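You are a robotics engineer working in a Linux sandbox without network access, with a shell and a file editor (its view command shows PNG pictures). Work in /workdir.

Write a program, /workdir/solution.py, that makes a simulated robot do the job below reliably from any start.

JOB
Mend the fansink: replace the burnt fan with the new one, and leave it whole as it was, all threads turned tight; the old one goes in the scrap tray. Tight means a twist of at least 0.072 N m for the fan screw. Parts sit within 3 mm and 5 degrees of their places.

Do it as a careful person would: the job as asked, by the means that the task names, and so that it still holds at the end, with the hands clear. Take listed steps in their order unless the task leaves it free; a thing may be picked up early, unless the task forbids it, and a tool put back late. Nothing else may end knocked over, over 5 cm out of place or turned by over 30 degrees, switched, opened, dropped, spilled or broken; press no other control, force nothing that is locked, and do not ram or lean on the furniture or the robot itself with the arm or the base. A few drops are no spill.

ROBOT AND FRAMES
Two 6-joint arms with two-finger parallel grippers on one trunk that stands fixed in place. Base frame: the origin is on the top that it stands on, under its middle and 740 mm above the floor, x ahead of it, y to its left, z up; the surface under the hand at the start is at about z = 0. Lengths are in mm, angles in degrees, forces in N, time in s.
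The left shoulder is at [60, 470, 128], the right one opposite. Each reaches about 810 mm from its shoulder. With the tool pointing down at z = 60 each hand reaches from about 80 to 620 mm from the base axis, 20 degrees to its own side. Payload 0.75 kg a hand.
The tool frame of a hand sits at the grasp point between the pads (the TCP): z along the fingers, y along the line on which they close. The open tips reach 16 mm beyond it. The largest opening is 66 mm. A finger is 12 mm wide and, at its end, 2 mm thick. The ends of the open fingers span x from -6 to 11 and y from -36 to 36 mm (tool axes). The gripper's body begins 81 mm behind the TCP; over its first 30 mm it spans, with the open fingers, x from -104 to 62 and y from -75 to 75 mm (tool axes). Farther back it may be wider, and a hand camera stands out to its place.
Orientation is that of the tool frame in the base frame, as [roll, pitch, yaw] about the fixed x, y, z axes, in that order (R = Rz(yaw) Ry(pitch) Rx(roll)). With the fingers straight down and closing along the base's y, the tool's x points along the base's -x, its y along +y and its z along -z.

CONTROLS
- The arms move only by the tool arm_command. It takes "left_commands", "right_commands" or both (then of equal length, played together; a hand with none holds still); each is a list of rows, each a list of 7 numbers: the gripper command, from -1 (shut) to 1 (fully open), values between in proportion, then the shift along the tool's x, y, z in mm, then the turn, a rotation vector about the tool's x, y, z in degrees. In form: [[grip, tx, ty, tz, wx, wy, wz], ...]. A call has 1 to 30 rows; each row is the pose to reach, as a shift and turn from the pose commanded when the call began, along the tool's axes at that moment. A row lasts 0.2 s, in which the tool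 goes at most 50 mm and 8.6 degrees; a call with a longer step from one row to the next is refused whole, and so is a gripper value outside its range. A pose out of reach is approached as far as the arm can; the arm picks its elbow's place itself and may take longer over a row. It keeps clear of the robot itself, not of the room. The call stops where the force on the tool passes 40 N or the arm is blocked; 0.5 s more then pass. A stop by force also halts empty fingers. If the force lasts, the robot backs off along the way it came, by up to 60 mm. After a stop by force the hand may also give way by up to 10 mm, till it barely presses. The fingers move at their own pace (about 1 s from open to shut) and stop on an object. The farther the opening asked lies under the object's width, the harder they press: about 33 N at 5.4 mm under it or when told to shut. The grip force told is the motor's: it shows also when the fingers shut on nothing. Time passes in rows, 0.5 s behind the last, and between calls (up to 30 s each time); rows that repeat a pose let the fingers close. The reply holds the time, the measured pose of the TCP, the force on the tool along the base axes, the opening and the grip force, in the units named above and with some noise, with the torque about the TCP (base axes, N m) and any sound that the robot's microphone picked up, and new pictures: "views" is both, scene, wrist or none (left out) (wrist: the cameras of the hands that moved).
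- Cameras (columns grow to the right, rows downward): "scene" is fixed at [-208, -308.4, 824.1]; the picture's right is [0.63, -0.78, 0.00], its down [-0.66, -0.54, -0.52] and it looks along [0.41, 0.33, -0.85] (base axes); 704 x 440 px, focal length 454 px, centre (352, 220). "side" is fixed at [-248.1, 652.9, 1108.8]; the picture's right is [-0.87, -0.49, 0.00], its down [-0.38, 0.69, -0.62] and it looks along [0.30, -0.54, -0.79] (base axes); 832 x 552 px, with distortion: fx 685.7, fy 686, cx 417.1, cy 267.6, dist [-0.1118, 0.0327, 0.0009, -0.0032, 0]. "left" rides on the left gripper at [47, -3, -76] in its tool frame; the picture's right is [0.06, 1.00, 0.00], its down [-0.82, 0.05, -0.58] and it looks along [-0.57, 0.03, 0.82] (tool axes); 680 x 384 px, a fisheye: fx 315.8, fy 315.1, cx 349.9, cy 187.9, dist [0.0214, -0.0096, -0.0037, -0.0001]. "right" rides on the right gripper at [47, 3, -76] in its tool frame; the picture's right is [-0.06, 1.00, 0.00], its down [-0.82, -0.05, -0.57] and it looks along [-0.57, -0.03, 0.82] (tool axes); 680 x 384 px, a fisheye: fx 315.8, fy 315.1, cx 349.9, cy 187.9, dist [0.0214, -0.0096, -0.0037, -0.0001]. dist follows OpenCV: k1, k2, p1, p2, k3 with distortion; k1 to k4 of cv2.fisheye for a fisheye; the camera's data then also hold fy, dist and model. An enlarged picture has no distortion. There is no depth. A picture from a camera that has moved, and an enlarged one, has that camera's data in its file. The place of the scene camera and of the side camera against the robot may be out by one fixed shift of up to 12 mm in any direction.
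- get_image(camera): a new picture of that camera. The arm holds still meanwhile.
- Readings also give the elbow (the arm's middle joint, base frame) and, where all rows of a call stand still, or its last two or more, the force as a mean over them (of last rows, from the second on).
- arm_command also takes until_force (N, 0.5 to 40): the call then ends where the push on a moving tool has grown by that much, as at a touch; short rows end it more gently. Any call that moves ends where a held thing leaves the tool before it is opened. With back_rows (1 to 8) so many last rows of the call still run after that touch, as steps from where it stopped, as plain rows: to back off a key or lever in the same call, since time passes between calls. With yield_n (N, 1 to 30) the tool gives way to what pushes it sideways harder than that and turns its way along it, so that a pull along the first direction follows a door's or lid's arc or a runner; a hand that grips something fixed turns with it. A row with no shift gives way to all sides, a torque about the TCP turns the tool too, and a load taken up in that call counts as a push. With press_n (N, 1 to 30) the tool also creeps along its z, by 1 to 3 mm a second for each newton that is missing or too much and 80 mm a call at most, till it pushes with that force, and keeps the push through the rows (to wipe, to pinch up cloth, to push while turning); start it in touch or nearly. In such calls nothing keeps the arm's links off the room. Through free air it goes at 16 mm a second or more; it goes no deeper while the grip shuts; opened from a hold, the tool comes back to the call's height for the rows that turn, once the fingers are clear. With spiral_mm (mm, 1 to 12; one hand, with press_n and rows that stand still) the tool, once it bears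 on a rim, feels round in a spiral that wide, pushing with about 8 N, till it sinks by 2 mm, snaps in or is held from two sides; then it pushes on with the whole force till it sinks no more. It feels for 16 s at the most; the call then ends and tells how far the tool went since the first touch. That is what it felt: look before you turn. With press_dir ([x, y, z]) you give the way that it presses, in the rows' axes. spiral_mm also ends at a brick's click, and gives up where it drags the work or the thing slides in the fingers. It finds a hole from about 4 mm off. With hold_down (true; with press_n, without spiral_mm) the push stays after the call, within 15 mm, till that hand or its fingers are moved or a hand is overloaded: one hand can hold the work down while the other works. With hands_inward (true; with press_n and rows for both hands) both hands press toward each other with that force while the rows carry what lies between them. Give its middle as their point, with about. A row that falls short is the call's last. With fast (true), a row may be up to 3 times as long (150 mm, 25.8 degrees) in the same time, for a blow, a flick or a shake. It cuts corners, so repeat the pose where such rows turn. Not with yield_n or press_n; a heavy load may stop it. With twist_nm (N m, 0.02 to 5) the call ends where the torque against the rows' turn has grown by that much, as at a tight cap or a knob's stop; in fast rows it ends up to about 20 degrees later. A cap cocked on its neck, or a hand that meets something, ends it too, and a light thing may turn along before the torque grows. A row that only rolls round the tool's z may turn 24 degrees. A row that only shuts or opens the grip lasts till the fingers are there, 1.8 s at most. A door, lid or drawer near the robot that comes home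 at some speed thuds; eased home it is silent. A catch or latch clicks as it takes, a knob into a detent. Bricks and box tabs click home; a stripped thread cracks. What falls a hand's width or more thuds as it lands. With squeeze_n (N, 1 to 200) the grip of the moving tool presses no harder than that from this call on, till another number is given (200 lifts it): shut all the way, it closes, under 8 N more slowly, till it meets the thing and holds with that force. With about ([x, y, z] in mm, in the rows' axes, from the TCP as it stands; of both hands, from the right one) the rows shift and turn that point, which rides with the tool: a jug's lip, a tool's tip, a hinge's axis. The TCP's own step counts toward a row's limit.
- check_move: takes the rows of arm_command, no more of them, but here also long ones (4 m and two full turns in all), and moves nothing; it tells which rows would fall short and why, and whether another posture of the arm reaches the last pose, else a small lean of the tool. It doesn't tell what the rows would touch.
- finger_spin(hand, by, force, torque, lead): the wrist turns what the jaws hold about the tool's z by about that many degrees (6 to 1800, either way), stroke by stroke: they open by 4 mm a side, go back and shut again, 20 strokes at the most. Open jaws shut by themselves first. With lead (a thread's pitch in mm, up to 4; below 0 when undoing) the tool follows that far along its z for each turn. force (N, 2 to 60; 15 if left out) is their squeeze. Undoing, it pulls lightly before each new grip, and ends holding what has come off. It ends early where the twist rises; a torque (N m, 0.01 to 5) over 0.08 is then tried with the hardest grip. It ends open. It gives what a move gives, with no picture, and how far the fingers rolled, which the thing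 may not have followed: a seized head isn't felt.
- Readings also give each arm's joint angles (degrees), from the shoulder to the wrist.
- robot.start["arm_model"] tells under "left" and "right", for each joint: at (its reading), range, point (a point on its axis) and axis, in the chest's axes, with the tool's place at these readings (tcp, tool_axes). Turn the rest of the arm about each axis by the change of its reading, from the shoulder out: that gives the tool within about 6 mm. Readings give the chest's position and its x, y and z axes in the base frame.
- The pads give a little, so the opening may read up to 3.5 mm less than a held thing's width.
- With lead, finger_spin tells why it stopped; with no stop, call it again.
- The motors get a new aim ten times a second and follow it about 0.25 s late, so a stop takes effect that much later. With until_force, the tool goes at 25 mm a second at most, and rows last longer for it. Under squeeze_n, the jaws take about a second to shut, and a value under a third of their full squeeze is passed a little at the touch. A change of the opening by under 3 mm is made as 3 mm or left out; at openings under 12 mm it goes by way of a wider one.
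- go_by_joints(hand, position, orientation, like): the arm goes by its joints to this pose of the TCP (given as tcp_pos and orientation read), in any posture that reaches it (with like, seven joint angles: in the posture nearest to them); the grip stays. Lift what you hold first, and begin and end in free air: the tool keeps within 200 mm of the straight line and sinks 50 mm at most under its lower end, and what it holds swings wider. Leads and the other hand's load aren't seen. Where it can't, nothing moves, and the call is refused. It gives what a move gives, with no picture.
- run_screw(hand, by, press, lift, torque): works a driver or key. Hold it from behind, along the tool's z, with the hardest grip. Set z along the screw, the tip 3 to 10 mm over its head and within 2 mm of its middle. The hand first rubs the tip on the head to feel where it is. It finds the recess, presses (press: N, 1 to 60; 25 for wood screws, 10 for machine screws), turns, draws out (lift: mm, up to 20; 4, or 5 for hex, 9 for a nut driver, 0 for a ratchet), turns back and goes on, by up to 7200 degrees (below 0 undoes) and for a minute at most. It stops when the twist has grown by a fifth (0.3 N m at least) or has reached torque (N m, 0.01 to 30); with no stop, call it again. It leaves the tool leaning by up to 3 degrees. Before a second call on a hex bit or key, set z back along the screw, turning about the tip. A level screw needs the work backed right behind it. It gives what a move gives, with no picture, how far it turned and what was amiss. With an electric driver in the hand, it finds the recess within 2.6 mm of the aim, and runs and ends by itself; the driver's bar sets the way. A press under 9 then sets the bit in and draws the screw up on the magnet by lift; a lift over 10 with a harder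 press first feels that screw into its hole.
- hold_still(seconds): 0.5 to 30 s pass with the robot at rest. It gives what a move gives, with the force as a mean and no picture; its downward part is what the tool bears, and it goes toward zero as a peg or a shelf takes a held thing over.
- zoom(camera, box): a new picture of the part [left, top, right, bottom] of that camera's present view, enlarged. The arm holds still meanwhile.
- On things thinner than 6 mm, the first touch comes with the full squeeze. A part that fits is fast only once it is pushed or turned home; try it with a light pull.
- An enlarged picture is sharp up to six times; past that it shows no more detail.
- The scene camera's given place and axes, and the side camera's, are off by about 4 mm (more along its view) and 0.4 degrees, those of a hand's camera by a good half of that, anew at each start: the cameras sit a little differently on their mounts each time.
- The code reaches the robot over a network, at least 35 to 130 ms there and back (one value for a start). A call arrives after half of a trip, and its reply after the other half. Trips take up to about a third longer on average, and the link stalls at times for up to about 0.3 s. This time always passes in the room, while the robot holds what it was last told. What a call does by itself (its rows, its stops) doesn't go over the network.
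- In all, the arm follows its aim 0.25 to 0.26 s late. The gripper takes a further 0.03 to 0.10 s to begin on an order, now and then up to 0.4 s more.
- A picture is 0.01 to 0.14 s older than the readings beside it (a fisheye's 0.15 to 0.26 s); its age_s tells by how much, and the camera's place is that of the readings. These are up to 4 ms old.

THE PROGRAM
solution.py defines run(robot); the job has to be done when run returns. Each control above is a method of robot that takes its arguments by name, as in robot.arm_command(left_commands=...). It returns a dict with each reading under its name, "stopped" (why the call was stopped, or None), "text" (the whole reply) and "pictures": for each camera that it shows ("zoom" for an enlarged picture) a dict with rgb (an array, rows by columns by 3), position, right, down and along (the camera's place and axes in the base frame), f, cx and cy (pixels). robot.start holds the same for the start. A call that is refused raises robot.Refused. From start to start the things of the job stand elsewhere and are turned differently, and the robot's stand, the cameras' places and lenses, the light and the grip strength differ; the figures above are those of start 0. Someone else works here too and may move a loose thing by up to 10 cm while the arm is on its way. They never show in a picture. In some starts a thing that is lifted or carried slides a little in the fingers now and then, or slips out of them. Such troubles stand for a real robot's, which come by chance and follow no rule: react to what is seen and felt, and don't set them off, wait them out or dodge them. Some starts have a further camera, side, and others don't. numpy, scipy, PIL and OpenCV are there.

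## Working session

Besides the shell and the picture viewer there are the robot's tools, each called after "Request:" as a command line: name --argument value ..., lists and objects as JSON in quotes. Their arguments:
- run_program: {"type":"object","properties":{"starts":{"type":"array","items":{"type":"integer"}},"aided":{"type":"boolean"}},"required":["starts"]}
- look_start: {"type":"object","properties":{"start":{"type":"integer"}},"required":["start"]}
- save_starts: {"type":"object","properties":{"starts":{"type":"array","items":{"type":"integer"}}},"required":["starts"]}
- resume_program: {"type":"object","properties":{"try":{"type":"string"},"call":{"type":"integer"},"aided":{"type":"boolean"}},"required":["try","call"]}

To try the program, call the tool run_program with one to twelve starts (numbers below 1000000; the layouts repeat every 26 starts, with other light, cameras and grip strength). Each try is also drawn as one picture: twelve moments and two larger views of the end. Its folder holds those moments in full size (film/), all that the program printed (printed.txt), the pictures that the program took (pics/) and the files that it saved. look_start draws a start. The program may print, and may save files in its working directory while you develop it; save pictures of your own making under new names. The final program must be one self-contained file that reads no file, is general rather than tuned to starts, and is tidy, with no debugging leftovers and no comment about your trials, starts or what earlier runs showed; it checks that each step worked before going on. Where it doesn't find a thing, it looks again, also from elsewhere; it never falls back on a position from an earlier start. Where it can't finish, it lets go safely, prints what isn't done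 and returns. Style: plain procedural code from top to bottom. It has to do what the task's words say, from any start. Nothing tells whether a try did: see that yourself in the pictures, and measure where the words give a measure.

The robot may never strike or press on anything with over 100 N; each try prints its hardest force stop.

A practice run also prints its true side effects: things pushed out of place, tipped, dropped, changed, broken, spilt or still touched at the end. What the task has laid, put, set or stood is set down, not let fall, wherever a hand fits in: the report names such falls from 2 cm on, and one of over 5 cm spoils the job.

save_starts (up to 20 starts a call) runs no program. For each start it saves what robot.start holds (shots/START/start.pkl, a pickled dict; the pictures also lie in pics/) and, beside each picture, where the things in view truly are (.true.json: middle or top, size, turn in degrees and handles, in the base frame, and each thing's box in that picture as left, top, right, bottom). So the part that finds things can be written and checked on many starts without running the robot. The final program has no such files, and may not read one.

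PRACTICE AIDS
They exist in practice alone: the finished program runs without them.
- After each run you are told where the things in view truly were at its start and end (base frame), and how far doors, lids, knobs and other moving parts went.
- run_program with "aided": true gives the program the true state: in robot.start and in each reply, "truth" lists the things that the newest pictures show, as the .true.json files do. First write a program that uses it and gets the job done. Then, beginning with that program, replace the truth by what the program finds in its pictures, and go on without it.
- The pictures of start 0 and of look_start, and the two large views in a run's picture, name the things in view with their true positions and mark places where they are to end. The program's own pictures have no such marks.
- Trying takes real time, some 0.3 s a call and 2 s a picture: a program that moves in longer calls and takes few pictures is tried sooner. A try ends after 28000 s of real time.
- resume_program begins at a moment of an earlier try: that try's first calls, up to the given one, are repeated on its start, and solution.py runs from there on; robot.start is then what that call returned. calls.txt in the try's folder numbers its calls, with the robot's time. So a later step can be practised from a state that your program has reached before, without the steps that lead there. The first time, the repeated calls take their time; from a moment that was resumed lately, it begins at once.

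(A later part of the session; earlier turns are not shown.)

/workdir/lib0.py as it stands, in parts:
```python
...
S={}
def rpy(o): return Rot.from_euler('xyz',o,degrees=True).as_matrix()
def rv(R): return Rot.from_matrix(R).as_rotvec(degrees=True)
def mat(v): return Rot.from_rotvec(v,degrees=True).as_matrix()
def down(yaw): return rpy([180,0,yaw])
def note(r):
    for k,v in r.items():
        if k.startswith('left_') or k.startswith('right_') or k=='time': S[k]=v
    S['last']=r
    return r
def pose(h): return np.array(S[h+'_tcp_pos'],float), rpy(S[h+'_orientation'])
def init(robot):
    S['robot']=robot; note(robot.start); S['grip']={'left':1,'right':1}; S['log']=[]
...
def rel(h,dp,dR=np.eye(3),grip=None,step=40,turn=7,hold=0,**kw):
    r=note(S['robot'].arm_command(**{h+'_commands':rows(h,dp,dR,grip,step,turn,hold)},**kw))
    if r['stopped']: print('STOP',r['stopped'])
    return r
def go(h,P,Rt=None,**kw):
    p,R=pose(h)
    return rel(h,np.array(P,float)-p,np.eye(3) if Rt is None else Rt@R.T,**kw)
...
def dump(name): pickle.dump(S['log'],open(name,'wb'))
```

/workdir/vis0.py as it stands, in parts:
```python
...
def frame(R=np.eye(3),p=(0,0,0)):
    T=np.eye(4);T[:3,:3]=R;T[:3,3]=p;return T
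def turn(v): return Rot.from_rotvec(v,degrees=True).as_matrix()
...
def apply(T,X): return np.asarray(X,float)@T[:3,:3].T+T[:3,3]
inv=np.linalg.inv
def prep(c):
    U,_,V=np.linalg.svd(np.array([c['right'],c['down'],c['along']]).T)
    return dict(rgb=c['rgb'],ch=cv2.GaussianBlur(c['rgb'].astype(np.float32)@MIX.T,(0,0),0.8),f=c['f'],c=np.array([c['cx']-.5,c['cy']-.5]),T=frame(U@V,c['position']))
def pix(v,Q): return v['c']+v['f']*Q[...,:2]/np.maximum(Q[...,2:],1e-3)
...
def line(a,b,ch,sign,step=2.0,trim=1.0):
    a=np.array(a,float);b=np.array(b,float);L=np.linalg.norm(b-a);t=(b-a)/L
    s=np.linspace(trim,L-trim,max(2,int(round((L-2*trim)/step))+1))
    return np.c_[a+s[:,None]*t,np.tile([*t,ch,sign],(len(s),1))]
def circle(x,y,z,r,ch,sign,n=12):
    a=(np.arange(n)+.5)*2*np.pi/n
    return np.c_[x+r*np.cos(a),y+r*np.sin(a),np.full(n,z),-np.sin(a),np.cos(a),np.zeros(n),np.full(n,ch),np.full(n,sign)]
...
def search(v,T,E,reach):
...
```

View /workdir/w/c.png

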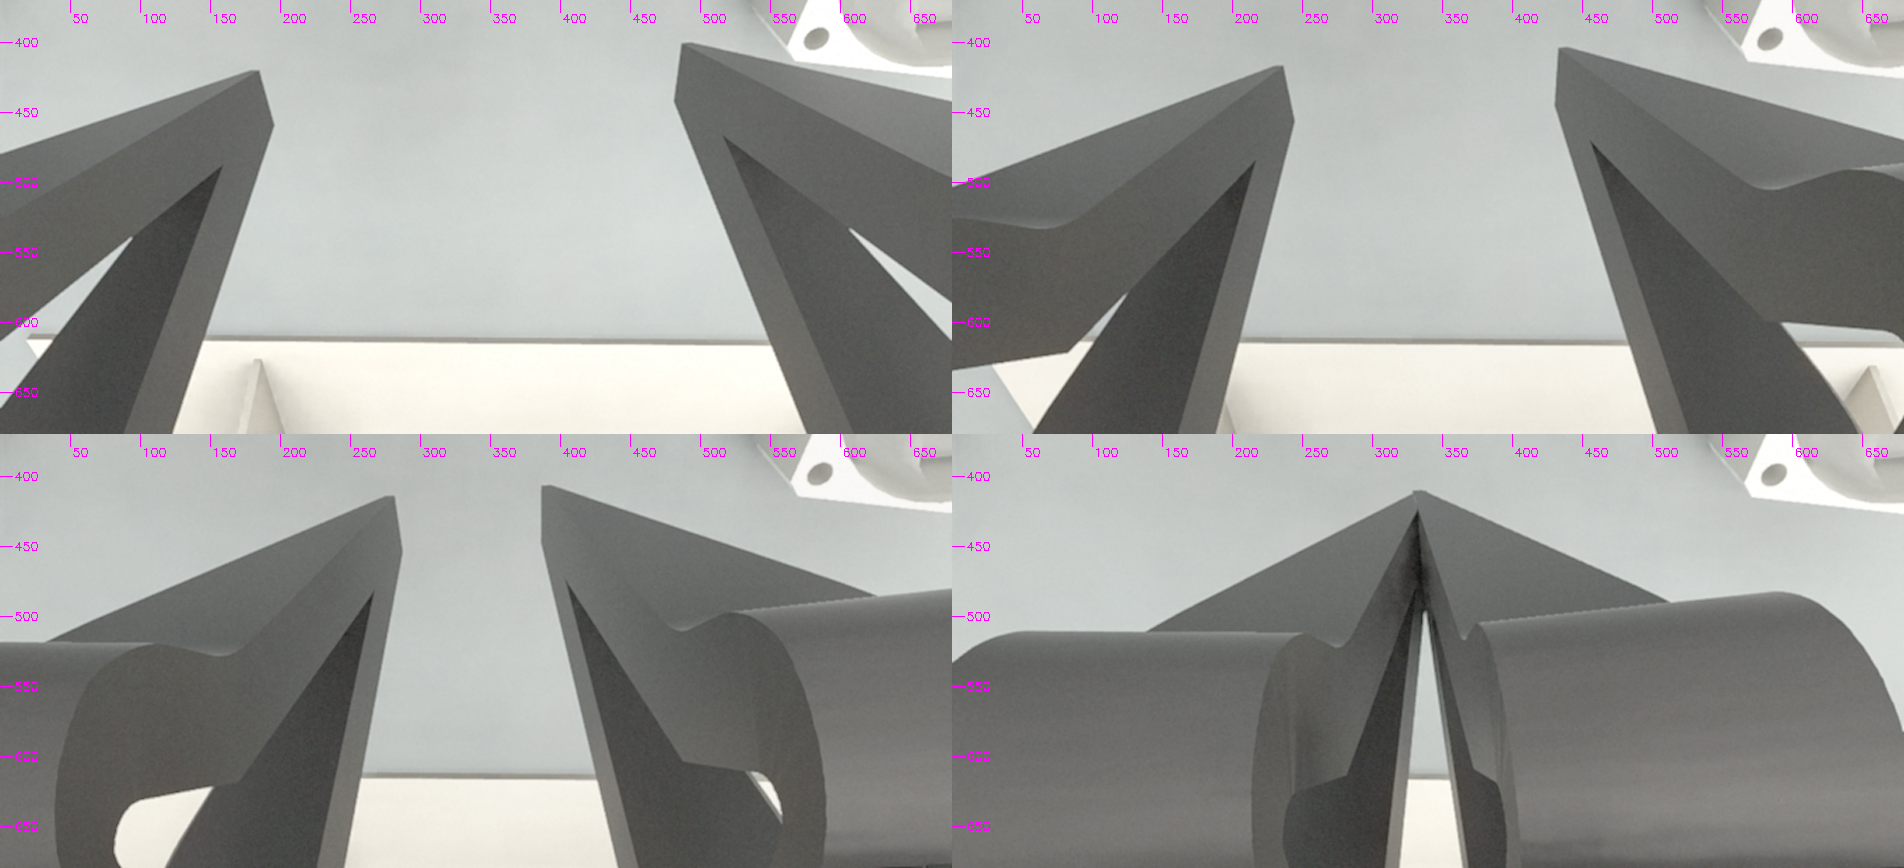

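```bash
cd /workdir; cat > t5.py <<'E'
from vis0 import *
import pickle,crop,mont
from scipy.optimize import least_squares
np.set_printoptions(precision=3,suppress=True,linewidth=160)
L=pickle.load(open('runs/007_start8/e2.pkl','rb'))
M=frame(turn([.065,.036,0])@Rot.from_euler('xyz',[-35.106,-0.002,93.395],degrees=True).as_matrix(),[47.307+1.588,3.308+.937,-76.85])
V={w:prep(L[k]['pic']) for k,w in((31,66),(32,43),(33,23))}
def tri(obs):
    def res(x): return np.concatenate([pix(V[w],apply(inv(M),[x[0],s*(w/2+x[1])+x[3],x[2]]))-u for (w,s),u in obs.items()])
    s=least_squares(res,[0,0,16,0]);print(s.x,s.fun.std());return s.x
A=tri({(66,-1):(184.5,420),(43,-1):(236,416.5),(23,-1):(281,414),(66,1):(487,400.5),(43,1):(433.5,404),(23,1):(387,407)})
B=tri({(66,-1):(195.5,459),(43,-1):(244,456),(23,-1):(287,453.5),(66,1):(481.5,442),(43,1):(430.5,445),(23,1):(387,447.5)})
def fingers(w,g):
    E=[]
    for s in(-1,1):
        P=lambda x,y,z:np.array([x,s*(w/2+y)+g['oy'],z])
        A=P(g['ax'],g['e'],g['z']);B=P(g['bx'],g['e'],g['z']);C=P(g['bx']+g['cx'],g['e']+g['cy'],g['z']-40)
        A2=P(g['ax'],g['e']+g['t'],g['z']);D=P(g['ax']+g['dx'],g['e']+g['t']+g['dy'],g['z']-30)
        for a,b in((A,B),(B,C),(D,A2)):
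            if s>0:a,b=b,a
            t=(b-a)/np.linalg.norm(b-a)
            E.append(np.c_[a+np.linspace(.12,.9,16)[:,None]*(b-a),np.tile([*t,0,0],(16,1))])
    return np.vstack(E)
g=dict(ax=A[0],bx=B[0],z=A[2],e=A[1],oy=A[3],cx=0,cy=1,t=1.3,dx=6,dy=14)
names=list(g)
for reach in(25,15,8,4,2,2):
    ob={w:search(V[w],inv(M),fingers(w,g),reach) for w in V}
    def res(x):
        G=dict(zip(names,x))
        return np.concatenate([(((ob[w][0]-pix(V[w],apply(inv(M),fingers(w,G)[:,:3])))*ob[w][1]).sum(1))[ob[w][2]>10] for w in V])
    s=least_squares(res,[g[n] for n in names],loss='cauchy',f_scale=reach/6);g=dict(zip(names,s.x))
print(np.median(np.abs(s.fun)),len(s.fun),{n:round(float(x),2) for n,x in g.items()})
E
python3 t5.py
```

```text
[ 8.508  0.105 17.735  0.605] 0.7007653696479367
[-1.392  0.06  17.778  0.612] 0.5308398945747939
0.15088979346938425 272 {'ax': 7.63, 'bx': -1.27, 'z': 17.39, 'e': -0.12, 'oy': 0.57, 'cx': -15.45, 'cy': 4.35, 't': 4.48, 'dx': 5.79, 'dy': 13.94}
```

```bash
cd /workdir; cat > kin0.py <<'E'
def jac(h,q=None):
    m=S['robot'].start['arm_model'][h]; q=S[h+'_joint angles'] if q is None else q
    R=np.eye(3);t=np.zeros(3);ax=[];pt=[]
    for j in (0,1,3,4,5,6):
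        a=np.array(m['axis'][j]);a=a/np.linalg.norm(a);p=np.array(m['point'][j])
        ax.append(R@a);pt.append(R@p+t)
        Q=mat(a*(q[j]-m['at'][j]));t=t+R@(p-Q@p);R=R@Q
    tcp=R@np.array(m['tcp'])+t
    return np.array([np.r_[np.radians(np.cross(a,tcp-p)),a] for a,p in zip(ax,pt)]).T
E
cat > e3.py <<'E'
import time
def run(robot):
    init(robot);t0=time.time();log=[]
    for h in('left','right'):
        p,R=pose(h); go(h,[p[0],p[1],335])
    go('left',[120,250,300],down(180))
    go('right',[120,-200,340],down(180))
    h='right'
    go(h,[110,0,130],down(180),hold=2)
    for rep,sc in enumerate((np.array([1,1,1,1,1,1]),np.array([1,-1,1,-1,1,-1]))):
      for st in [.25]*10+[-.25]*16+[.125]*20+[-1.,0,0,1.,0,0]:
        dq=st*sc*np.array([.6,.6,1,1.5,1.5,1.5])
        J=jac(h);d=J@dq
        rel(h,d[:3],mat(d[3:]),hold=(0 if rep==0 else 2))
        log.append((dq,J,dict((k,v) for k,v in S.items() if k.startswith(h) or k=='time')))
    pickle.dump((log,robot.start['arm_model']),open('e3.pkl','wb'))
    print(S['last']['text'][-600:])
    print('wall',t0,time.time()-t0)
E
cat lib0.py kin0.py e3.py > solution.py
```

```text
(no output)
```

Request:
run_program --starts '[8,1,2]' --aided true

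```text
start 8: the program ran to its end; ended at 108 s after 109 calls; force stops 0; side effects: none; picture: runs/008_start8/film.png
truly, at the start (base frame, mm): server heat sink middle [110.0, 0.0, 39.0], turned -90.0 degrees; new fan middle [91.0, -159.0, 13.0], turned -95.0 degrees; finger guard middle [110.0, 0.0, 66.0], turned -90.0 degrees; fan screw middle [134.0, -25.0, 54.0], turned -90.0 degrees; burnt fan middle [110.0, 0.0, 51.0], turned -90.0 degrees; scrap tray top [48.0, 204.0, 4.0], turned -112.0 degrees; cold plate leaflet middle [342.0, -212.0, 133.0], turned 91.0 degrees; fansink leaflet middle [347.0, 253.0, 133.0], turned -75.0 degrees; copper base plate middle [580.0, -160.0, 9.0], turned 90.0 degrees; manifold block middle [580.0, -305.0, 8.0], turned 90.0 degrees; scrap tray middle [48.0, 204.0, 18.0], turned -112.0 degrees; short cross screwdriver middle [-10.0, -233.0, 69.0], turned -90.0 degrees; hex driver middle [602.0, 340.0, 69.0], turned 90.0 degrees; fibre gasket middle [685.0, -160.0, 18.0], turned 90.0 degrees; hose fitting middle [615.0, 176.0, 23.0], turned 90.0 degrees; hose fitting middle [615.0, 224.0, 23.0], turned 90.0 degrees
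truly, at the end (base frame, mm): server heat sink middle [110.0, 0.0, 39.0], turned -90.0 degrees; new fan middle [91.0, -159.0, 13.0], turned -95.0 degrees; finger guard middle [110.0, 0.0, 66.0], turned -90.0 degrees; fan screw middle [86.0, 24.0, 54.0], turned -90.0 degrees; fan screw middle [134.0, -25.0, 54.0], turned -90.0 degrees; burnt fan middle [110.0, 0.0, 51.0], turned -90.0 degrees; scrap tray top [48.0, 204.0, 4.0], turned -112.0 degrees; scrap tray middle [48.0, 204.0, 18.0], turned -112.0 degrees; short cross screwdriver middle [-10.0, -233.0, 69.0], turned -90.0 degrees; fansink leaflet middle [347.0, 253.0, 133.0], turned -75.0 degrees; cold plate leaflet middle [342.0, -212.0, 133.0], turned 91.0 degrees
left_joint angles: [74.4, -22.7, 0.0, 98.9, -0.1, 103.9, 74.3]
left_elbow: [44.0, 529.1, 428.1]
right_tcp_pos: [98.0, -15.9, 113.6]
right_orientation: [-175.1, -0.8, -179.0]
right_contact_force: [1.9, 11.5, 0.2]
right_mean force: [1.24, 11.71, -0.17]
right_wrist_torque: [0.31, 0.08, -0.03]
right_gripper_width: 66.0
right_gripper_force: 0.0
right_joint angles: [85.1, 24.7, 0.0, 77.4, 0.4, 82.9, 83.9]
right_elbow: [75.0, -291.1, 376.2]
right joints allow a turn about the tool's z of: [90.0, -250.0]
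chest position: [-0.2, 0.0, 128.1]
chest axes: [[1.0, 0.0, 0.0], [0.0, 1.0, 0.0], [0.0, 0.0, 1.0]]
wall 1798372476.5803509 202.13216710090637

start 1: the program ran to its end; ended at 109 s after 109 calls; force stops 0; side effects: none; picture: runs/008_start1/film.png
truly, at the start (base frame, mm): server heat sink middle [110.0, -50.0, 39.0], turned -90.0 degrees; new fan middle [99.0, -233.0, 13.0], turned 16.0 degrees; finger guard middle [110.0, -50.0, 66.0], turned -90.0 degrees; fan screw middle [134.0, -75.0, 54.0], turned -90.0 degrees; burnt fan middle [110.0, -50.0, 51.0], turned -90.0 degrees; scrap tray top [104.0, 216.0, 4.0], turned -53.0 degrees; fansink leaflet middle [363.0, 201.0, 133.0], turned -97.0 degrees; cold plate leaflet middle [346.0, -258.0, 133.0], turned 90.0 degrees; dust cap middle [535.0, 121.0, 10.0], turned 90.0 degrees; dust cap middle [535.0, 179.0, 10.0], turned 90.0 degrees; scrap tray middle [104.0, 216.0, 18.0], turned -53.0 degrees; short cross screwdriver middle [-10.0, -283.0, 69.0], turned -90.0 degrees; manifold block middle [580.0, -355.0, 8.0], turned 90.0 degrees; copper base plate middle [580.0, -210.0, 9.0], turned 90.0 degrees; skived fin insert middle [695.0, 0.0, 7.0], turned 90.0 degrees; skived fin insert middle [695.0, -75.0, 7.0], turned 90.0 degrees
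truly, at the end (base frame, mm): server heat sink middle [110.0, -50.0, 39.0], turned -90.0 degrees; new fan middle [99.0, -233.0, 13.0], turned 16.0 degrees; finger guard middle [110.0, -50.0, 66.0], turned -90.0 degrees; fan screw middle [85.0, -26.0, 54.0], turned -90.0 degrees; fan screw middle [134.0, -75.0, 54.0], turned -90.0 degrees; burnt fan middle [110.0, -50.0, 51.0], turned -90.0 degrees; scrap tray top [104.0, 216.0, 4.0], turned -53.0 degrees; scrap tray middle [104.0, 216.0, 18.0], turned -53.0 degrees; short cross screwdriver middle [-10.0, -283.0, 69.0], turned -90.0 degrees; fansink leaflet middle [363.0, 201.0, 133.0], turned -97.0 degrees; cold plate leaflet middle [346.0, -258.0, 133.0], turned 90.0 degrees
eft_joint angles: [75.2, -23.4, 0.0, 99.4, -0.2, 104.1, 74.9]
left_elbow: [43.9, 531.9, 427.0]
right_tcp_pos: [97.3, -13.6, 112.4]
right_orientation: [-175.0, -0.5, -179.0]
right_contact_force: [1.5, 12.9, -0.3]
right_mean force: [1.08, 13.89, -0.32]
right_wrist_torque: [0.27, 0.07, -0.04]
right_gripper_width: 66.1
right_gripper_force: 0.0
right_joint angles: [85.3, 25.3, 0.0, 76.7, 0.0, 83.0, 84.3]
right_elbow: [75.0, -288.9, 373.9]
right joints allow a turn about the tool's z of: [90.0, -250.0]
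chest position: [-0.2, 0.1, 128.0]
chest axes: [[1.0, 0.0, 0.0], [0.0, 1.0, 0.0], [0.0, 0.0, 1.0]]
wall 1798372476.3034954 204.72223114967346

start 2: the program ran to its end; ended at 111 s after 109 calls; force stops 0; side effects: none; picture: runs/008_start2/film.png
truly, at the start (base frame, mm): server heat sink middle [110.0, 0.0, 39.0], turned -90.0 degrees; new fan middle [107.0, -288.0, 13.0], turned -47.0 degrees; finger guard middle [110.0, 0.0, 66.0], turned -90.0 degrees; fan screw middle [134.0, -25.0, 54.0], turned -90.0 degrees; burnt fan middle [110.0, 0.0, 51.0], turned -90.0 degrees; scrap tray top [96.0, 246.0, 4.0], turned -92.0 degrees; cold plate leaflet middle [336.0, -210.0, 133.0], turned 90.0 degrees; fansink leaflet middle [339.0, 281.0, 133.0], turned -75.0 degrees; scrap tray middle [96.0, 246.0, 18.0], turned -92.0 degrees; hose fitting middle [615.0, 176.0, 23.0], turned 90.0 degrees; hose fitting middle [615.0, 224.0, 23.0], turned 90.0 degrees; short cross screwdriver middle [-10.0, -233.0, 69.0], turned -90.0 degrees; copper base plate middle [580.0, -160.0, 9.0], turned 90.0 degrees; manifold block middle [580.0, -305.0, 8.0], turned 90.0 degrees; skived fin insert middle [695.0, 50.0, 7.0], turned 90.0 degrees; skived fin insert middle [695.0, -25.0, 7.0], turned 90.0 degrees
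truly, at the end (base frame, mm): server heat sink middle [110.0, 0.0, 39.0], turned -90.0 degrees; new fan middle [107.0, -288.0, 13.0], turned -47.0 degrees; finger guard middle [110.0, 0.0, 66.0], turned -90.0 degrees; fan screw middle [86.0, 24.0, 54.0], turned -90.0 degrees; fan screw middle [134.0, -25.0, 54.0], turned -90.0 degrees; burnt fan middle [110.0, 0.0, 51.0], turned -90.0 degrees; scrap tray top [96.0, 246.0, 4.0], turned -92.0 degrees; short cross screwdriver middle [-10.0, -233.0, 69.0], turned -90.0 degrees; scrap tray middle [96.0, 246.0, 18.0], turned -92.0 degrees; fansink leaflet middle [339.0, 281.0, 133.0], turned -75.0 degrees; cold plate leaflet middle [336.0, -210.0, 133.0], turned 90.0 degrees
ft_joint angles: [75.3, -23.9, 0.0, 99.4, -0.5, 104.0, 74.9]
left_elbow: [43.2, 534.9, 426.0]
right_tcp_pos: [100.5, -17.9, 111.1]
right_orientation: [-174.9, -0.6, -179.2]
right_contact_force: [1.4, 14.2, -0.3]
right_mean force: [1.42, 14.98, -0.72]
right_wrist_torque: [0.16, 0.07, -0.02]
right_gripper_width: 66.0
right_gripper_force: 0.1
right_joint angles: [84.9, 24.6, 0.0, 78.1, 0.1, 82.4, 84.0]
right_elbow: [76.0, -292.0, 375.9]
right joints allow a turn about the tool's z of: [90.0, -260.0]
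chest position: [0.1, -0.1, 128.0]
chest axes: [[1.0, 0.0, 0.0], [0.0, 1.0, 0.0], [0.0, 0.0, 1.0]]
wall 1798372478.2405527 208.39871287345886
```

```bash
cd /workdir; cat > t6.py <<'E'
from lib0 import *
import sys
def load(d):
    log,am=pickle.load(open(d+'/e3.pkl','rb'));h='right'
    C=np.cumsum([l[0] for l in log],0);Q=[np.zeros(6)];tau=[]
    for a,b in zip(log,log[1:]):
        d=np.r_[np.array(b[2][h+'_tcp_pos'])-a[2][h+'_tcp_pos'],rv(rpy(b[2][h+'_orientation'])@rpy(a[2][h+'_orientation']).T)]
        Q.append(Q[-1]+np.linalg.solve(b[1],d))
    for l in log:
        J=l[1].copy();J[:3]*=180/np.pi/1000
        tau.append(-J.T@np.r_[l[2][h+'_contact_force'],l[2][h+'_wrist_torque']])
    return C,np.array(Q),np.array(tau)
im=np.full((1200,1800,3),255,np.uint8)
for c,s in enumerate((8,1,2)):
    C,Q,tau=load(f'runs/008_start{s}');e=C-Q
    for j in range(6):
        k,b=np.polyfit(tau[:,j],e[:,j],1)
        print(s,j,'deg/Nm %.2f'%k,'res %.3f'%np.std(e[:,j]-k*tau[:,j]-b),'tau range',np.percentile(tau[:,j],[5,95]),'width %.2f'%np.ptp(np.percentile(e[:,j],[5,95])))
        sc=[60,60,35,22,22,22][j]
        for y,col in((C[:,j]-b,(0,0,255)),(Q[:,j],(0,0,0)),(Q[:,j]+k*tau[:,j],(0,180,0))):
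            y=y-Q[:,j].mean()
            cv2.polylines(im,[np.c_[c*600+np.arange(len(y))*5.7,j*200+100-y*sc].astype(np.int32)],False,col,1,cv2.LINE_AA)
cv2.imwrite('w/c.png',im)
E
python3 t6.py
```

```text
8 0 deg/Nm 0.29 res 0.175 tau range [-0.4   0.46] width 0.58
8 1 deg/Nm 0.19 res 0.453 tau range [-2.33  1.83] width 1.54
8 2 deg/Nm 0.11 res 0.216 tau range [-3.7   4.02] width 1.01
8 3 deg/Nm 0.88 res 0.178 tau range [-0.24  0.27] width 0.72
8 4 deg/Nm 0.11 res 0.227 tau range [-2.69  3.01] width 0.93
8 5 deg/Nm 3.67 res 0.181 tau range [-0.05  0.06] width 0.69
1 0 deg/Nm 0.26 res 0.151 tau range [-0.47  0.5 ] width 0.52
1 1 deg/Nm 0.21 res 0.439 tau range [-2.26  1.68] width 1.53
1 2 deg/Nm 0.09 res 0.223 tau range [-3.33  3.91] width 0.97
1 3 deg/Nm 0.90 res 0.201 tau range [-0.24  0.25] width 0.86
1 4 deg/Nm 0.15 res 0.251 tau range [-2.18  3.02] width 1.04
1 5 deg/Nm 1.60 res 0.170 tau range [-0.05  0.05] width 0.52
2 0 deg/Nm 0.32 res 0.171 tau range [-0.41  0.41] width 0.62
2 1 deg/Nm 0.21 res 0.427 tau range [-2.35  1.8 ] width 1.49
2 2 deg/Nm 0.09 res 0.228 tau range [-3.69  3.69] width 0.90
2 3 deg/Nm 0.74 res 0.185 tau range [-0.27  0.25] width 0.65
2 4 deg/Nm 0.13 res 0.219 tau range [-2.65  2.75] width 0.96
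2 5 deg/Nm 2.12 res 0.180 tau range [-0.05  0.05] width 0.66
```

View /workdir/w/c.png

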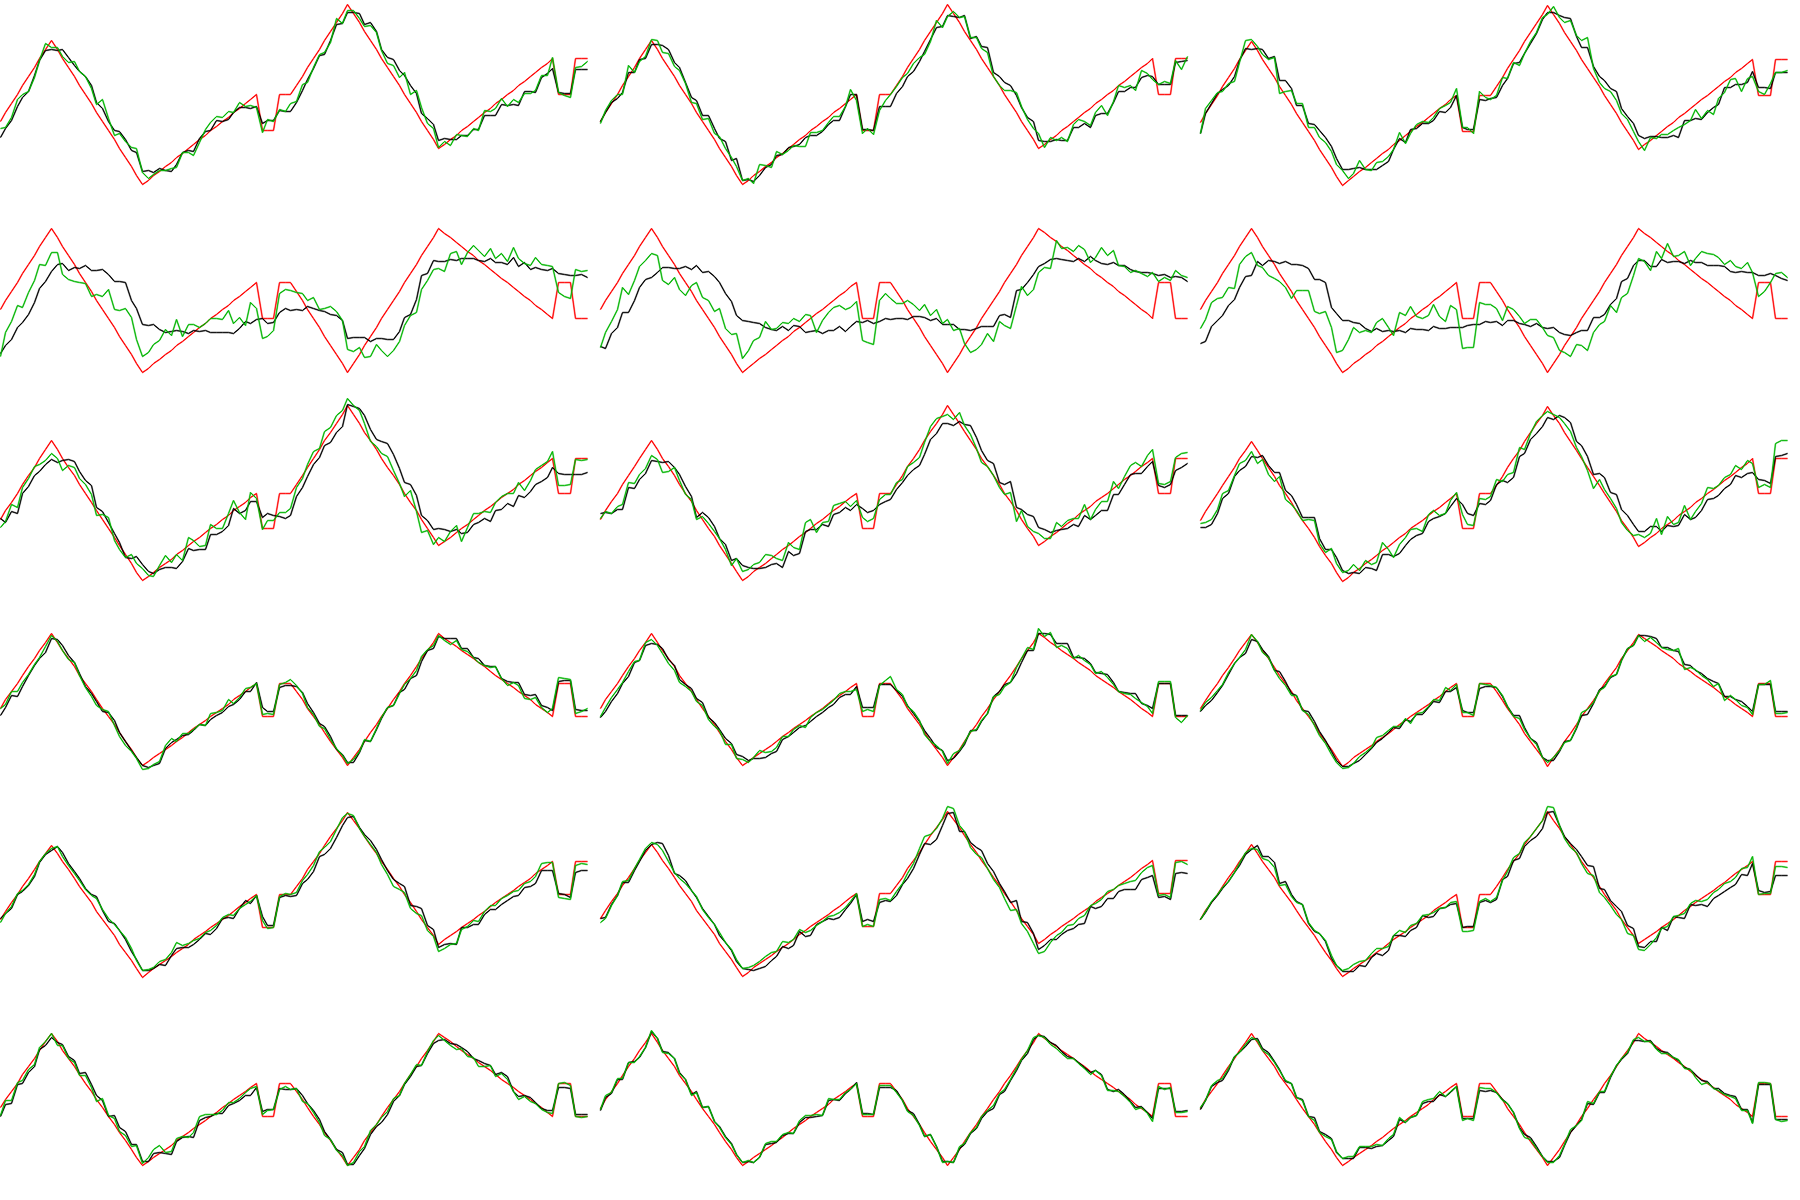

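```bash
cd /workdir; cat > t7.py <<'E'
from lib0 import *
def load(d):
    log,am=pickle.load(open(d+'/e3.pkl','rb'));h='right'
    C=np.cumsum([l[0] for l in log],0);Q=[np.zeros(6)];tau=[]
    for a,b in zip(log,log[1:]):
        d=np.r_[np.array(b[2][h+'_tcp_pos'])-a[2][h+'_tcp_pos'],rv(rpy(b[2][h+'_orientation'])@rpy(a[2][h+'_orientation']).T)]
        Q.append(Q[-1]+np.linalg.solve(b[1],d))
    W=np.array([np.r_[l[2][h+'_contact_force'],l[2][h+'_wrist_torque']] for l in log])
    return C,np.array(Q),W,log
for s in (8,1):
    C,Q,W,log=load(f'runs/008_start{s}');e=C-Q
    A=np.c_[W,np.ones(len(W))]
    for j in range(6):
        k=np.linalg.lstsq(A,e[:,j],rcond=None)[0];print(s,j,np.round(k,3),'res %.3f of %.3f'%(np.std(e[:,j]-A@k),e[:,j].std()))
J=log[0][1];print(J)
for k in range(52,104): print(k,log[k][0][:3],Q[k]-Q[k-1],e[k]-e.mean(0),W[k])
E
python3 t7.py
```

```text
8 0 [-0.01  0.01  0.03  0.35 -0.05 -0.19 -0.12] res 0.095 of 0.189
8 1 [-0.03 -0.05  0.17  0.12 -0.32  0.12 -0.43] res 0.137 of 0.514
8 2 [ 0.04  0.01  0.06  0.62  0.09 -0.45  0.32] res 0.154 of 0.346
8 3 [ 0.07 -0.01  0.   -0.04 -0.82  1.28  0.05] res 0.155 of 0.225
8 4 [-0.09  0.02  0.04  0.44 -0.25  0.01  0.45] res 0.172 of 0.289
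8 5 [ 0.   -0.    0.02 -0.   -0.94  1.01 -0.01] res 0.151 of 0.226
1 0 [0.01 0.01 0.02 0.35 0.42 0.1  0.14] res 0.091 of 0.168
1 1 [ 0.01 -0.06  0.17  0.09 -0.35 -0.18 -0.31] res 0.130 of 0.515
1 2 [-0.02  0.01  0.05  0.54 -0.18 -0.01  0.45] res 0.169 of 0.308
1 3 [ 0.02 -0.    0.01 -0.16 -1.6   0.91 -0.06] res 0.154 of 0.248
1 4 [0.04 0.01 0.04 0.45 0.27 0.53 0.41] res 0.206 of 0.342
1 5 [-0.01 -0.    0.01 -0.07 -0.92 -0.23  0.29] res 0.156 of 0.180
[[-8.18  0.   -0.44 -3.43 -0.36  0.  ]
 [ 0.86  0.05 -4.29  0.35 -3.47 -0.  ]
 [ 0.   -8.22 -5.14 -0.01  0.03  0.  ]
 [ 0.   -0.99 -0.99  0.1  -0.99  0.  ]
 [ 0.    0.1   0.1   0.98  0.1  -0.01]
 [ 1.    0.    0.   -0.16 -0.   -1.  ]]
52 [ 0.15 -0.15  0.25] [ 0.22  0.01  0.3  -0.26  0.27 -0.15] [ 0.12  0.46  0.07 -0.05  0.39 -0.06] [ 1.2   4.4   1.7   0.35  0.02 -0.06]
53 [ 0.15 -0.15  0.25] [ 0.12 -0.01  0.18 -0.29  0.51 -0.44] [ 0.15  0.31  0.14 -0.14  0.26  0.  ] [ 1.1  -0.2   1.9   0.33  0.06 -0.02]
54 [ 0.15 -0.15  0.25] [ 0.15 -0.01  0.21 -0.38  0.28 -0.48] [ 0.15  0.17  0.18 -0.13  0.35  0.11] [ 1.1   7.3   2.8   0.16  0.11 -0.02]
55 [ 0.15 -0.15  0.25] [ 0.09  0.04  0.17 -0.39  0.45 -0.14] [ 0.2  -0.02  0.26 -0.12  0.27 -0.12] [ 1.5   5.5   1.3   0.34  0.03 -0.06]
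56 [ 0.15 -0.15  0.25] [ 0.16 -0.    0.12 -0.33  0.66 -0.48] [ 0.19 -0.17  0.39 -0.17 -0.01 -0.02] [ 1.2   7.2   0.2   0.37  0.04 -0.03]
57 [ 0.15 -0.15  0.25] [ 0.18 -0.02  0.29 -0.45  0.48 -0.54] [ 0.16 -0.3   0.34 -0.09 -0.12  0.15] [ 0.5  12.1   2.7  -0.27  0.13 -0.02]
58 [ 0.15 -0.15  0.25] [ 0.2  -0.04  0.43 -0.35 -0.03  0.07] [ 0.12 -0.41  0.16 -0.12  0.29 -0.3 ] [ 0.9  14.8   0.3   0.11  0.11 -0.01]
59 [ 0.15 -0.15  0.25] [ 0.2   0.04  0.19 -0.43  0.22 -0.52] [ 0.07 -0.6   0.23 -0.07  0.44 -0.16] [ 2.2  15.2   0.4   0.28  0.08 -0.02]
60 [ 0.15 -0.15  0.25] [ 0.01 -0.11  0.27 -0.09  0.63 -0.68] [ 0.21 -0.64  0.21 -0.35  0.18  0.15] [ 0.6   8.7  -0.6   0.24  0.04 -0.03]
61 [ 0.15 -0.15  0.25] [ 0.19  0.01  0.   -0.49  0.52 -0.01] [ 0.17 -0.8   0.46 -0.23  0.03 -0.21] [ 0.6   9.7  -0.3   0.34  0.07 -0.02]
62 [-0.15  0.15 -0.25] [-0.03 -0.   -0.04  0.09  0.05 -0.05] [ 0.05 -0.65  0.25  0.05 -0.39  0.22] [ 1.4   7.6  -1.   -0.19 -0.09  0.  ]
63 [-0.15  0.15 -0.25] [-0.   -0.09  0.1   0.32 -0.86  0.65] [-0.1  -0.4  -0.1   0.1   0.09 -0.06] [ 1.   10.6   0.7  -0.32  0.02  0.04]
64 [-0.15  0.15 -0.25] [ 0.03  0.01 -0.07  0.34  0.    0.16] [-0.28 -0.26 -0.28  0.14 -0.29  0.15] [ 0.    1.5  -1.9  -0.33 -0.07  0.05]
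65 [-0.15  0.15 -0.25] [-0.39 -0.02 -0.03  0.64 -0.48  0.49] [-0.04 -0.1  -0.5  -0.13 -0.18  0.04] [-0.4  -7.1  -3.   -0.29  0.09  0.03]
66 [-0.15  0.15 -0.25] [ 0.03  0.03 -0.37 -0.   -0.27  0.23] [-0.22  0.02 -0.39  0.25 -0.29  0.18] [-0.7  -8.7  -2.8  -0.27 -0.05  0.03]
67 [-0.15  0.15 -0.25] [-0.16  0.04 -0.37  0.41 -0.13  0.46] [-0.21  0.14 -0.27  0.21 -0.54  0.1 ] [-0.9  -9.7  -2.5  -0.23 -0.06  0.06]
68 [-0.15  0.15 -0.25] [-0.02  0.   -0.28  0.33 -0.6   0.32] [-0.34  0.28 -0.24  0.26 -0.31  0.15] [-0.9  -4.9  -0.3  -0.37 -0.07  0.05]
69 [-0.15  0.15 -0.25] [-0.41 -0.01 -0.08  0.77 -0.34  0.15] [-0.08  0.45 -0.41 -0.14 -0.35  0.37] [ -1.2  -11.1   -1.7   -0.25  -0.06   0.08]
70 [-0.15  0.15 -0.25] [-0.07  0.18 -0.55  0.23 -0.53  0.6 ] [-0.16  0.41 -0.11  0.01 -0.19  0.15] [-1.6  -4.5  -0.1  -0.32 -0.05  0.04]
71 [-0.15  0.15 -0.25] [-0.1   0.03 -0.04  0.35 -0.37  0.14] [-0.22  0.53 -0.32  0.03 -0.2   0.38] [-1.8  -9.2  -1.1  -0.34 -0.01  0.07]
72 [-0.15  0.15 -0.25] [-0.06 -0.06  0.07  0.07 -0.53  0.53] [-0.3   0.74 -0.64  0.34 -0.05  0.23] [ -1.4  -10.6   -1.2   -0.27  -0.05   0.02]
73 [-0.15  0.15 -0.25] [-0.17  0.44 -0.75  0.44  0.12  0.46] [-0.29  0.45 -0.14  0.27 -0.54  0.14] [ -0.5  -13.4   -2.2   -0.07  -0.09   0.05]
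74 [-0.15  0.15 -0.25] [-0.2   0.03 -0.04  0.49 -0.98  0.42] [-0.24  0.57 -0.35  0.16  0.06  0.1 ] [ 0.2  -1.5   1.2  -0.34 -0.07  0.06]
75 [-0.15  0.15 -0.25] [-0.16  0.11 -0.14  0.52 -0.06  0.35] [-0.23  0.61 -0.46  0.02 -0.26  0.13] [ -0.9  -11.1   -1.3   -0.34  -0.08   0.11]
76 [-0.15  0.15 -0.25] [-0.07  0.14 -0.08  0.03 -0.5   0.62] [-0.31  0.62 -0.63  0.36 -0.14 -0.12] [ -1.8  -13.7   -1.6   -0.31  -0.05   0.07]
77 [-0.15  0.15 -0.25] [-0.31  0.13 -0.31  0.75 -0.71  0.17] [-0.15  0.64 -0.57 -0.02  0.19  0.09] [ 0.6  -4.7  -0.3  -0.33  0.    0.02]
78 [ 0.07 -0.07  0.12] [-0.02  0.05 -0.04 -0.01  0.19 -0.01] [-0.06  0.51 -0.4  -0.2   0.19 -0.08] [ -1.8  -10.8   -1.1    0.32   0.02  -0.07]
79 [ 0.07 -0.07  0.12] [-0.    0.06 -0.09 -0.01  0.25 -0.3 ] [ 0.02  0.38 -0.18 -0.37  0.12  0.03] [-0.1  -6.3  -2.1   0.35  0.03 -0.08]
80 [ 0.07 -0.07  0.12] [ 0.03  0.03  0.05 -0.41  0.01 -0.1 ] [ 0.06  0.28 -0.11 -0.15  0.3  -0.06] [ 0.3   7.5   3.3  -0.26  0.09 -0.08]
81 [ 0.07 -0.07  0.12] [-0.02 -0.03  0.03 -0.01  0.22 -0.32] [ 0.16  0.23 -0.01 -0.32  0.27  0.07] [ 0.4   1.7   1.2   0.3   0.07 -0.07]
82 [ 0.07 -0.07  0.12] [ 0.01 -0.01  0.04 -0.01  0.18 -0.19] [ 0.23  0.17  0.08 -0.5   0.27  0.07] [ 0.2   6.6   1.5   0.26  0.07 -0.07]
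83 [ 0.07 -0.07  0.12] [ 0.21 -0.02  0.13 -0.62  0.07 -0.09] [ 0.09  0.11  0.07 -0.06  0.39 -0.03] [ 0.8   4.5   0.9   0.35  0.04 -0.03]
84 [ 0.07 -0.07  0.12] [-0.    0.05 -0.06 -0.02  0.22 -0.2 ] [ 0.17 -0.02  0.26 -0.23  0.36 -0.02] [ 1.6   6.3   1.4   0.33  0.02 -0.04]
85 [ 0.07 -0.07  0.12] [ 0.06 -0.05  0.31 -0.02  0.04 -0.25] [ 0.18 -0.04  0.07 -0.4   0.5   0.04] [ 1.1   9.7   1.2   0.3   0.05 -0.04]
86 [ 0.07 -0.07  0.12] [-0.07  0.07 -0.12 -0.26  0.74 -0.22] [ 0.32 -0.19  0.31 -0.33 -0.05  0.06] [ 0.2  -0.3  -1.6   0.34  0.03 -0.06]
87 [ 0.07 -0.07  0.12] [ 0.2  -0.06  0.1  -0.4  -0.07  0.08] [ 0.19 -0.21  0.34 -0.11  0.21 -0.2 ] [ 1.    7.    0.1   0.08  0.08 -0.01]
88 [ 0.07 -0.07  0.12] [ 0.03 -0.05  0.14 -0.02  0.11 -0.17] [ 0.23 -0.24  0.32 -0.28  0.29 -0.22] [ 1.7   8.1   1.9   0.29  0.05 -0.03]
89 [ 0.07 -0.07  0.12] [-0.   -0.02 -0.   -0.06  0.34 -0.69] [ 0.31 -0.29  0.44 -0.41  0.13  0.29] [ 0.5   9.1   0.9   0.16  0.05 -0.04]
90 [ 0.07 -0.07  0.12] [ 0.2   0.03  0.45 -0.35 -0.   -0.06] [ 0.19 -0.39  0.12 -0.25  0.32  0.15] [ 1.3  13.5   1.9  -0.06  0.09  0.02]
91 [ 0.07 -0.07  0.12] [ 0.17 -0.05 -0.   -0.43  0.31  0.05] [ 0.1  -0.42  0.24 -0.01  0.2  -0.09] [ 1.4   7.6  -0.9   0.35  0.09 -0.07]
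92 [ 0.07 -0.07  0.12] [ 0.    0.01  0.31 -0.05  0.08 -0.2 ] [ 0.17 -0.51  0.05 -0.15  0.31 -0.08] [ 1.1   8.4  -1.    0.28  0.09 -0.07]
93 [ 0.07 -0.07  0.12] [ 0.08 -0.08  0.27 -0.04  0.01 -0.32] [ 0.17 -0.51 -0.09 -0.3   0.48  0.06] [ 1.   10.7  -1.5   0.34  0.01 -0.05]
94 [ 0.07 -0.07  0.12] [-0.   -0.04  0.04 -0.02  0.   -0.3 ] [ 0.25 -0.54 -0.01 -0.46  0.67  0.17] [ 0.5  12.5  -1.    0.35  0.06 -0.05]
95 [ 0.07 -0.07  0.12] [ 0.18 -0.   -0.02 -0.45  0.48  0.07] [ 0.15 -0.62  0.13 -0.2   0.38 -0.08] [ 1.5   8.4  -1.3   0.34  0.03 -0.03]
96 [ 0.07 -0.07  0.12] [ 0.02 -0.01  0.22 -0.05  0.09 -0.27] [ 0.2  -0.69  0.04 -0.33  0.48  0.  ] [ 1.3  12.8  -1.9   0.32  0.08 -0.03]
97 [ 0.07 -0.07  0.12] [-0.01 -0.01  0.13 -0.15  0.07 -0.28] [ 0.29 -0.75  0.03 -0.37  0.59  0.1 ] [ 0.5  14.2  -1.1   0.33  0.06 -0.08]
98 [-0.6  0.6 -1. ] [-0.14 -0.03 -0.7   1.11 -1.    1.36] [-0.17 -0.12 -0.27  0.02  0.09  0.23] [ 0.6   4.4  -0.6  -0.32 -0.02  0.06]
99 [0. 0. 0.] [ 0.    0.02 -0.05 -0.    0.03  0.  ] [-0.17 -0.13 -0.22  0.02  0.06  0.23] [ 0.8   5.1   0.   -0.31 -0.05  0.  ]
100 [0. 0. 0.] [-0.   -0.05  0.08  0.01 -0.13 -0.  ] [-0.17 -0.08 -0.3   0.01  0.19  0.23] [ 0.6   4.4   0.   -0.32 -0.06  0.05]
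101 [ 0.6 -0.6  1. ] [ 0.37  0.01  0.4  -1.45  1.2  -1.04] [ 0.06 -0.69  0.3  -0.04  0.49 -0.22] [ 1.3  14.4   0.    0.31  0.07 -0.05]
102 [0. 0. 0.] [ 0.01 -0.02  0.09 -0.01  0.02  0.01] [ 0.04 -0.67  0.21 -0.03  0.46 -0.24] [ 0.1  15.7  -0.7   0.27  0.05 -0.05]
103 [0. 0. 0.] [ 0.02 -0.06  0.1   0.   -0.04  0.02] [ 0.02 -0.61  0.1  -0.03  0.5  -0.26] [ 1.5  12.9  -0.3   0.27  0.07 -0.04]
```

```bash
cd /workdir; cat > e3.py <<'E'
def run(robot):
    init(robot);log=[]
    for h in('left','right'):
        p,R=pose(h); go(h,[p[0],p[1],335])
    go('left',[120,250,300],down(180))
    go('right',[120,-200,340],down(180))
    h='right'
    go(h,[110,0,130],down(180),hold=2)
    J=jac(h);R0=pose(h)[1];p=np.zeros(3);R=R0.copy();q=np.zeros(6)
    for st in ([-1.5,1.5]+[.03]*35+[-1.05])*2+[-1.5,1.5]+[.35]*3+[-1.05]:
        q=q+st;d=J@q;p2=d[:3];R2=mat(d[3:])@R0
        row=[1.,*map(float,R.T@(p2-p)),*map(float,rv(R.T@R2))];p,R=p2,R2
        note(robot.arm_command(right_commands=[row]))
        log.append((st*np.ones(6),J,dict((k,v) for k,v in S.items() if k.startswith(h) or k=='time')))
    pickle.dump((log,robot.start['arm_model']),open('e3.pkl','wb'))
E
cat lib0.py kin0.py e3.py > solution.py
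```

```text
(no output)
```

Request:
run_program --starts '[4]' --aided true

```text
start 4: the program ran to its end; ended at 79 s after 87 calls; force stops 0; side effects: none; picture: runs/009_start4/film.png
truly, at the start (base frame, mm): server heat sink middle [110.0, 0.0, 39.0], turned -90.0 degrees; new fan middle [127.0, -157.0, 13.0], turned 129.0 degrees; finger guard middle [110.0, 0.0, 66.0], turned -90.0 degrees; burnt fan middle [110.0, 0.0, 51.0], turned -90.0 degrees; scrap tray top [81.0, 203.0, 4.0], turned -89.0 degrees; fansink leaflet middle [340.0, 294.0, 133.0], turned -74.0 degrees; cold plate leaflet middle [336.0, -210.0, 133.0], turned 90.0 degrees; dust cap middle [535.0, 171.0, 10.0], turned 90.0 degrees; dust cap middle [535.0, 229.0, 10.0], turned 90.0 degrees; manifold block middle [580.0, -305.0, 8.0], turned 90.0 degrees; scrap tray middle [81.0, 203.0, 18.0], turned -89.0 degrees; hex driver middle [601.0, 341.0, 69.0], turned 90.0 degrees; copper base plate middle [580.0, -160.0, 9.0], turned 90.0 degrees
truly, at the end (base frame, mm): server heat sink middle [110.0, 0.0, 39.0], turned -90.0 degrees; new fan middle [127.0, -157.0, 13.0], turned 129.0 degrees; finger guard middle [110.0, 0.0, 66.0], turned -90.0 degrees; fan screw middle [85.0, 24.0, 54.0], turned -90.0 degrees; fan screw middle [134.0, -25.0, 54.0], turned -90.0 degrees; burnt fan middle [110.0, 0.0, 51.0], turned -90.0 degrees; scrap tray top [81.0, 203.0, 4.0], turned -89.0 degrees; scrap tray middle [81.0, 203.0, 18.0], turned -89.0 degrees; short cross screwdriver middle [-10.0, -233.0, 69.0], turned -90.0 degrees; fansink leaflet middle [340.0, 294.0, 133.0], turned -74.0 degrees; cold plate leaflet middle [336.0, -210.0, 133.0], turned 90.0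 degrees
```

```bash
cd /workdir; cat > t8.py <<'E'
from lib0 import *
import glob
log,am=pickle.load(open(sorted(glob.glob('runs/*/e3.pkl'))[-1],'rb'));h='right'
C=np.cumsum([l[0] for l in log],0);a=log[0][2];J=log[0][1]
Q=np.array([np.linalg.solve(J,np.r_[np.array(b[2][h+'_tcp_pos'])-a[h+'_tcp_pos'],rv(rpy(b[2][h+'_orientation'])@rpy(a[h+'_orientation']).T)]) for b in log])
Q2=np.array([b[2][h+'_joint angles'] for b in log])[:,[0,1,3,4,5,6]];Q2-=Q2[0]
im=np.full((800,1500,3),255,np.uint8)
for j in range(6):
    ox,oy=j%3*500+30,j//3*400+370
    for k0,k1,col in((1,37,(0,0,255)),(39,75,(255,0,0)),(77,81,(0,160,0))):
        pts=np.c_[ox+C[k0:k1,j]*400,oy-(Q[k0:k1,j]-Q[1,j])*280].astype(np.int32)
        cv2.polylines(im,[pts],False,col,1,cv2.LINE_AA)
        for p in pts: cv2.circle(im,tuple(p.tolist()),2,col,-1)
    cv2.line(im,(ox,oy),(ox+400,oy-280),(150,150,150))
cv2.imwrite('w/c.png',im)
E
python3 t8.py
```

```text
(no output)
```

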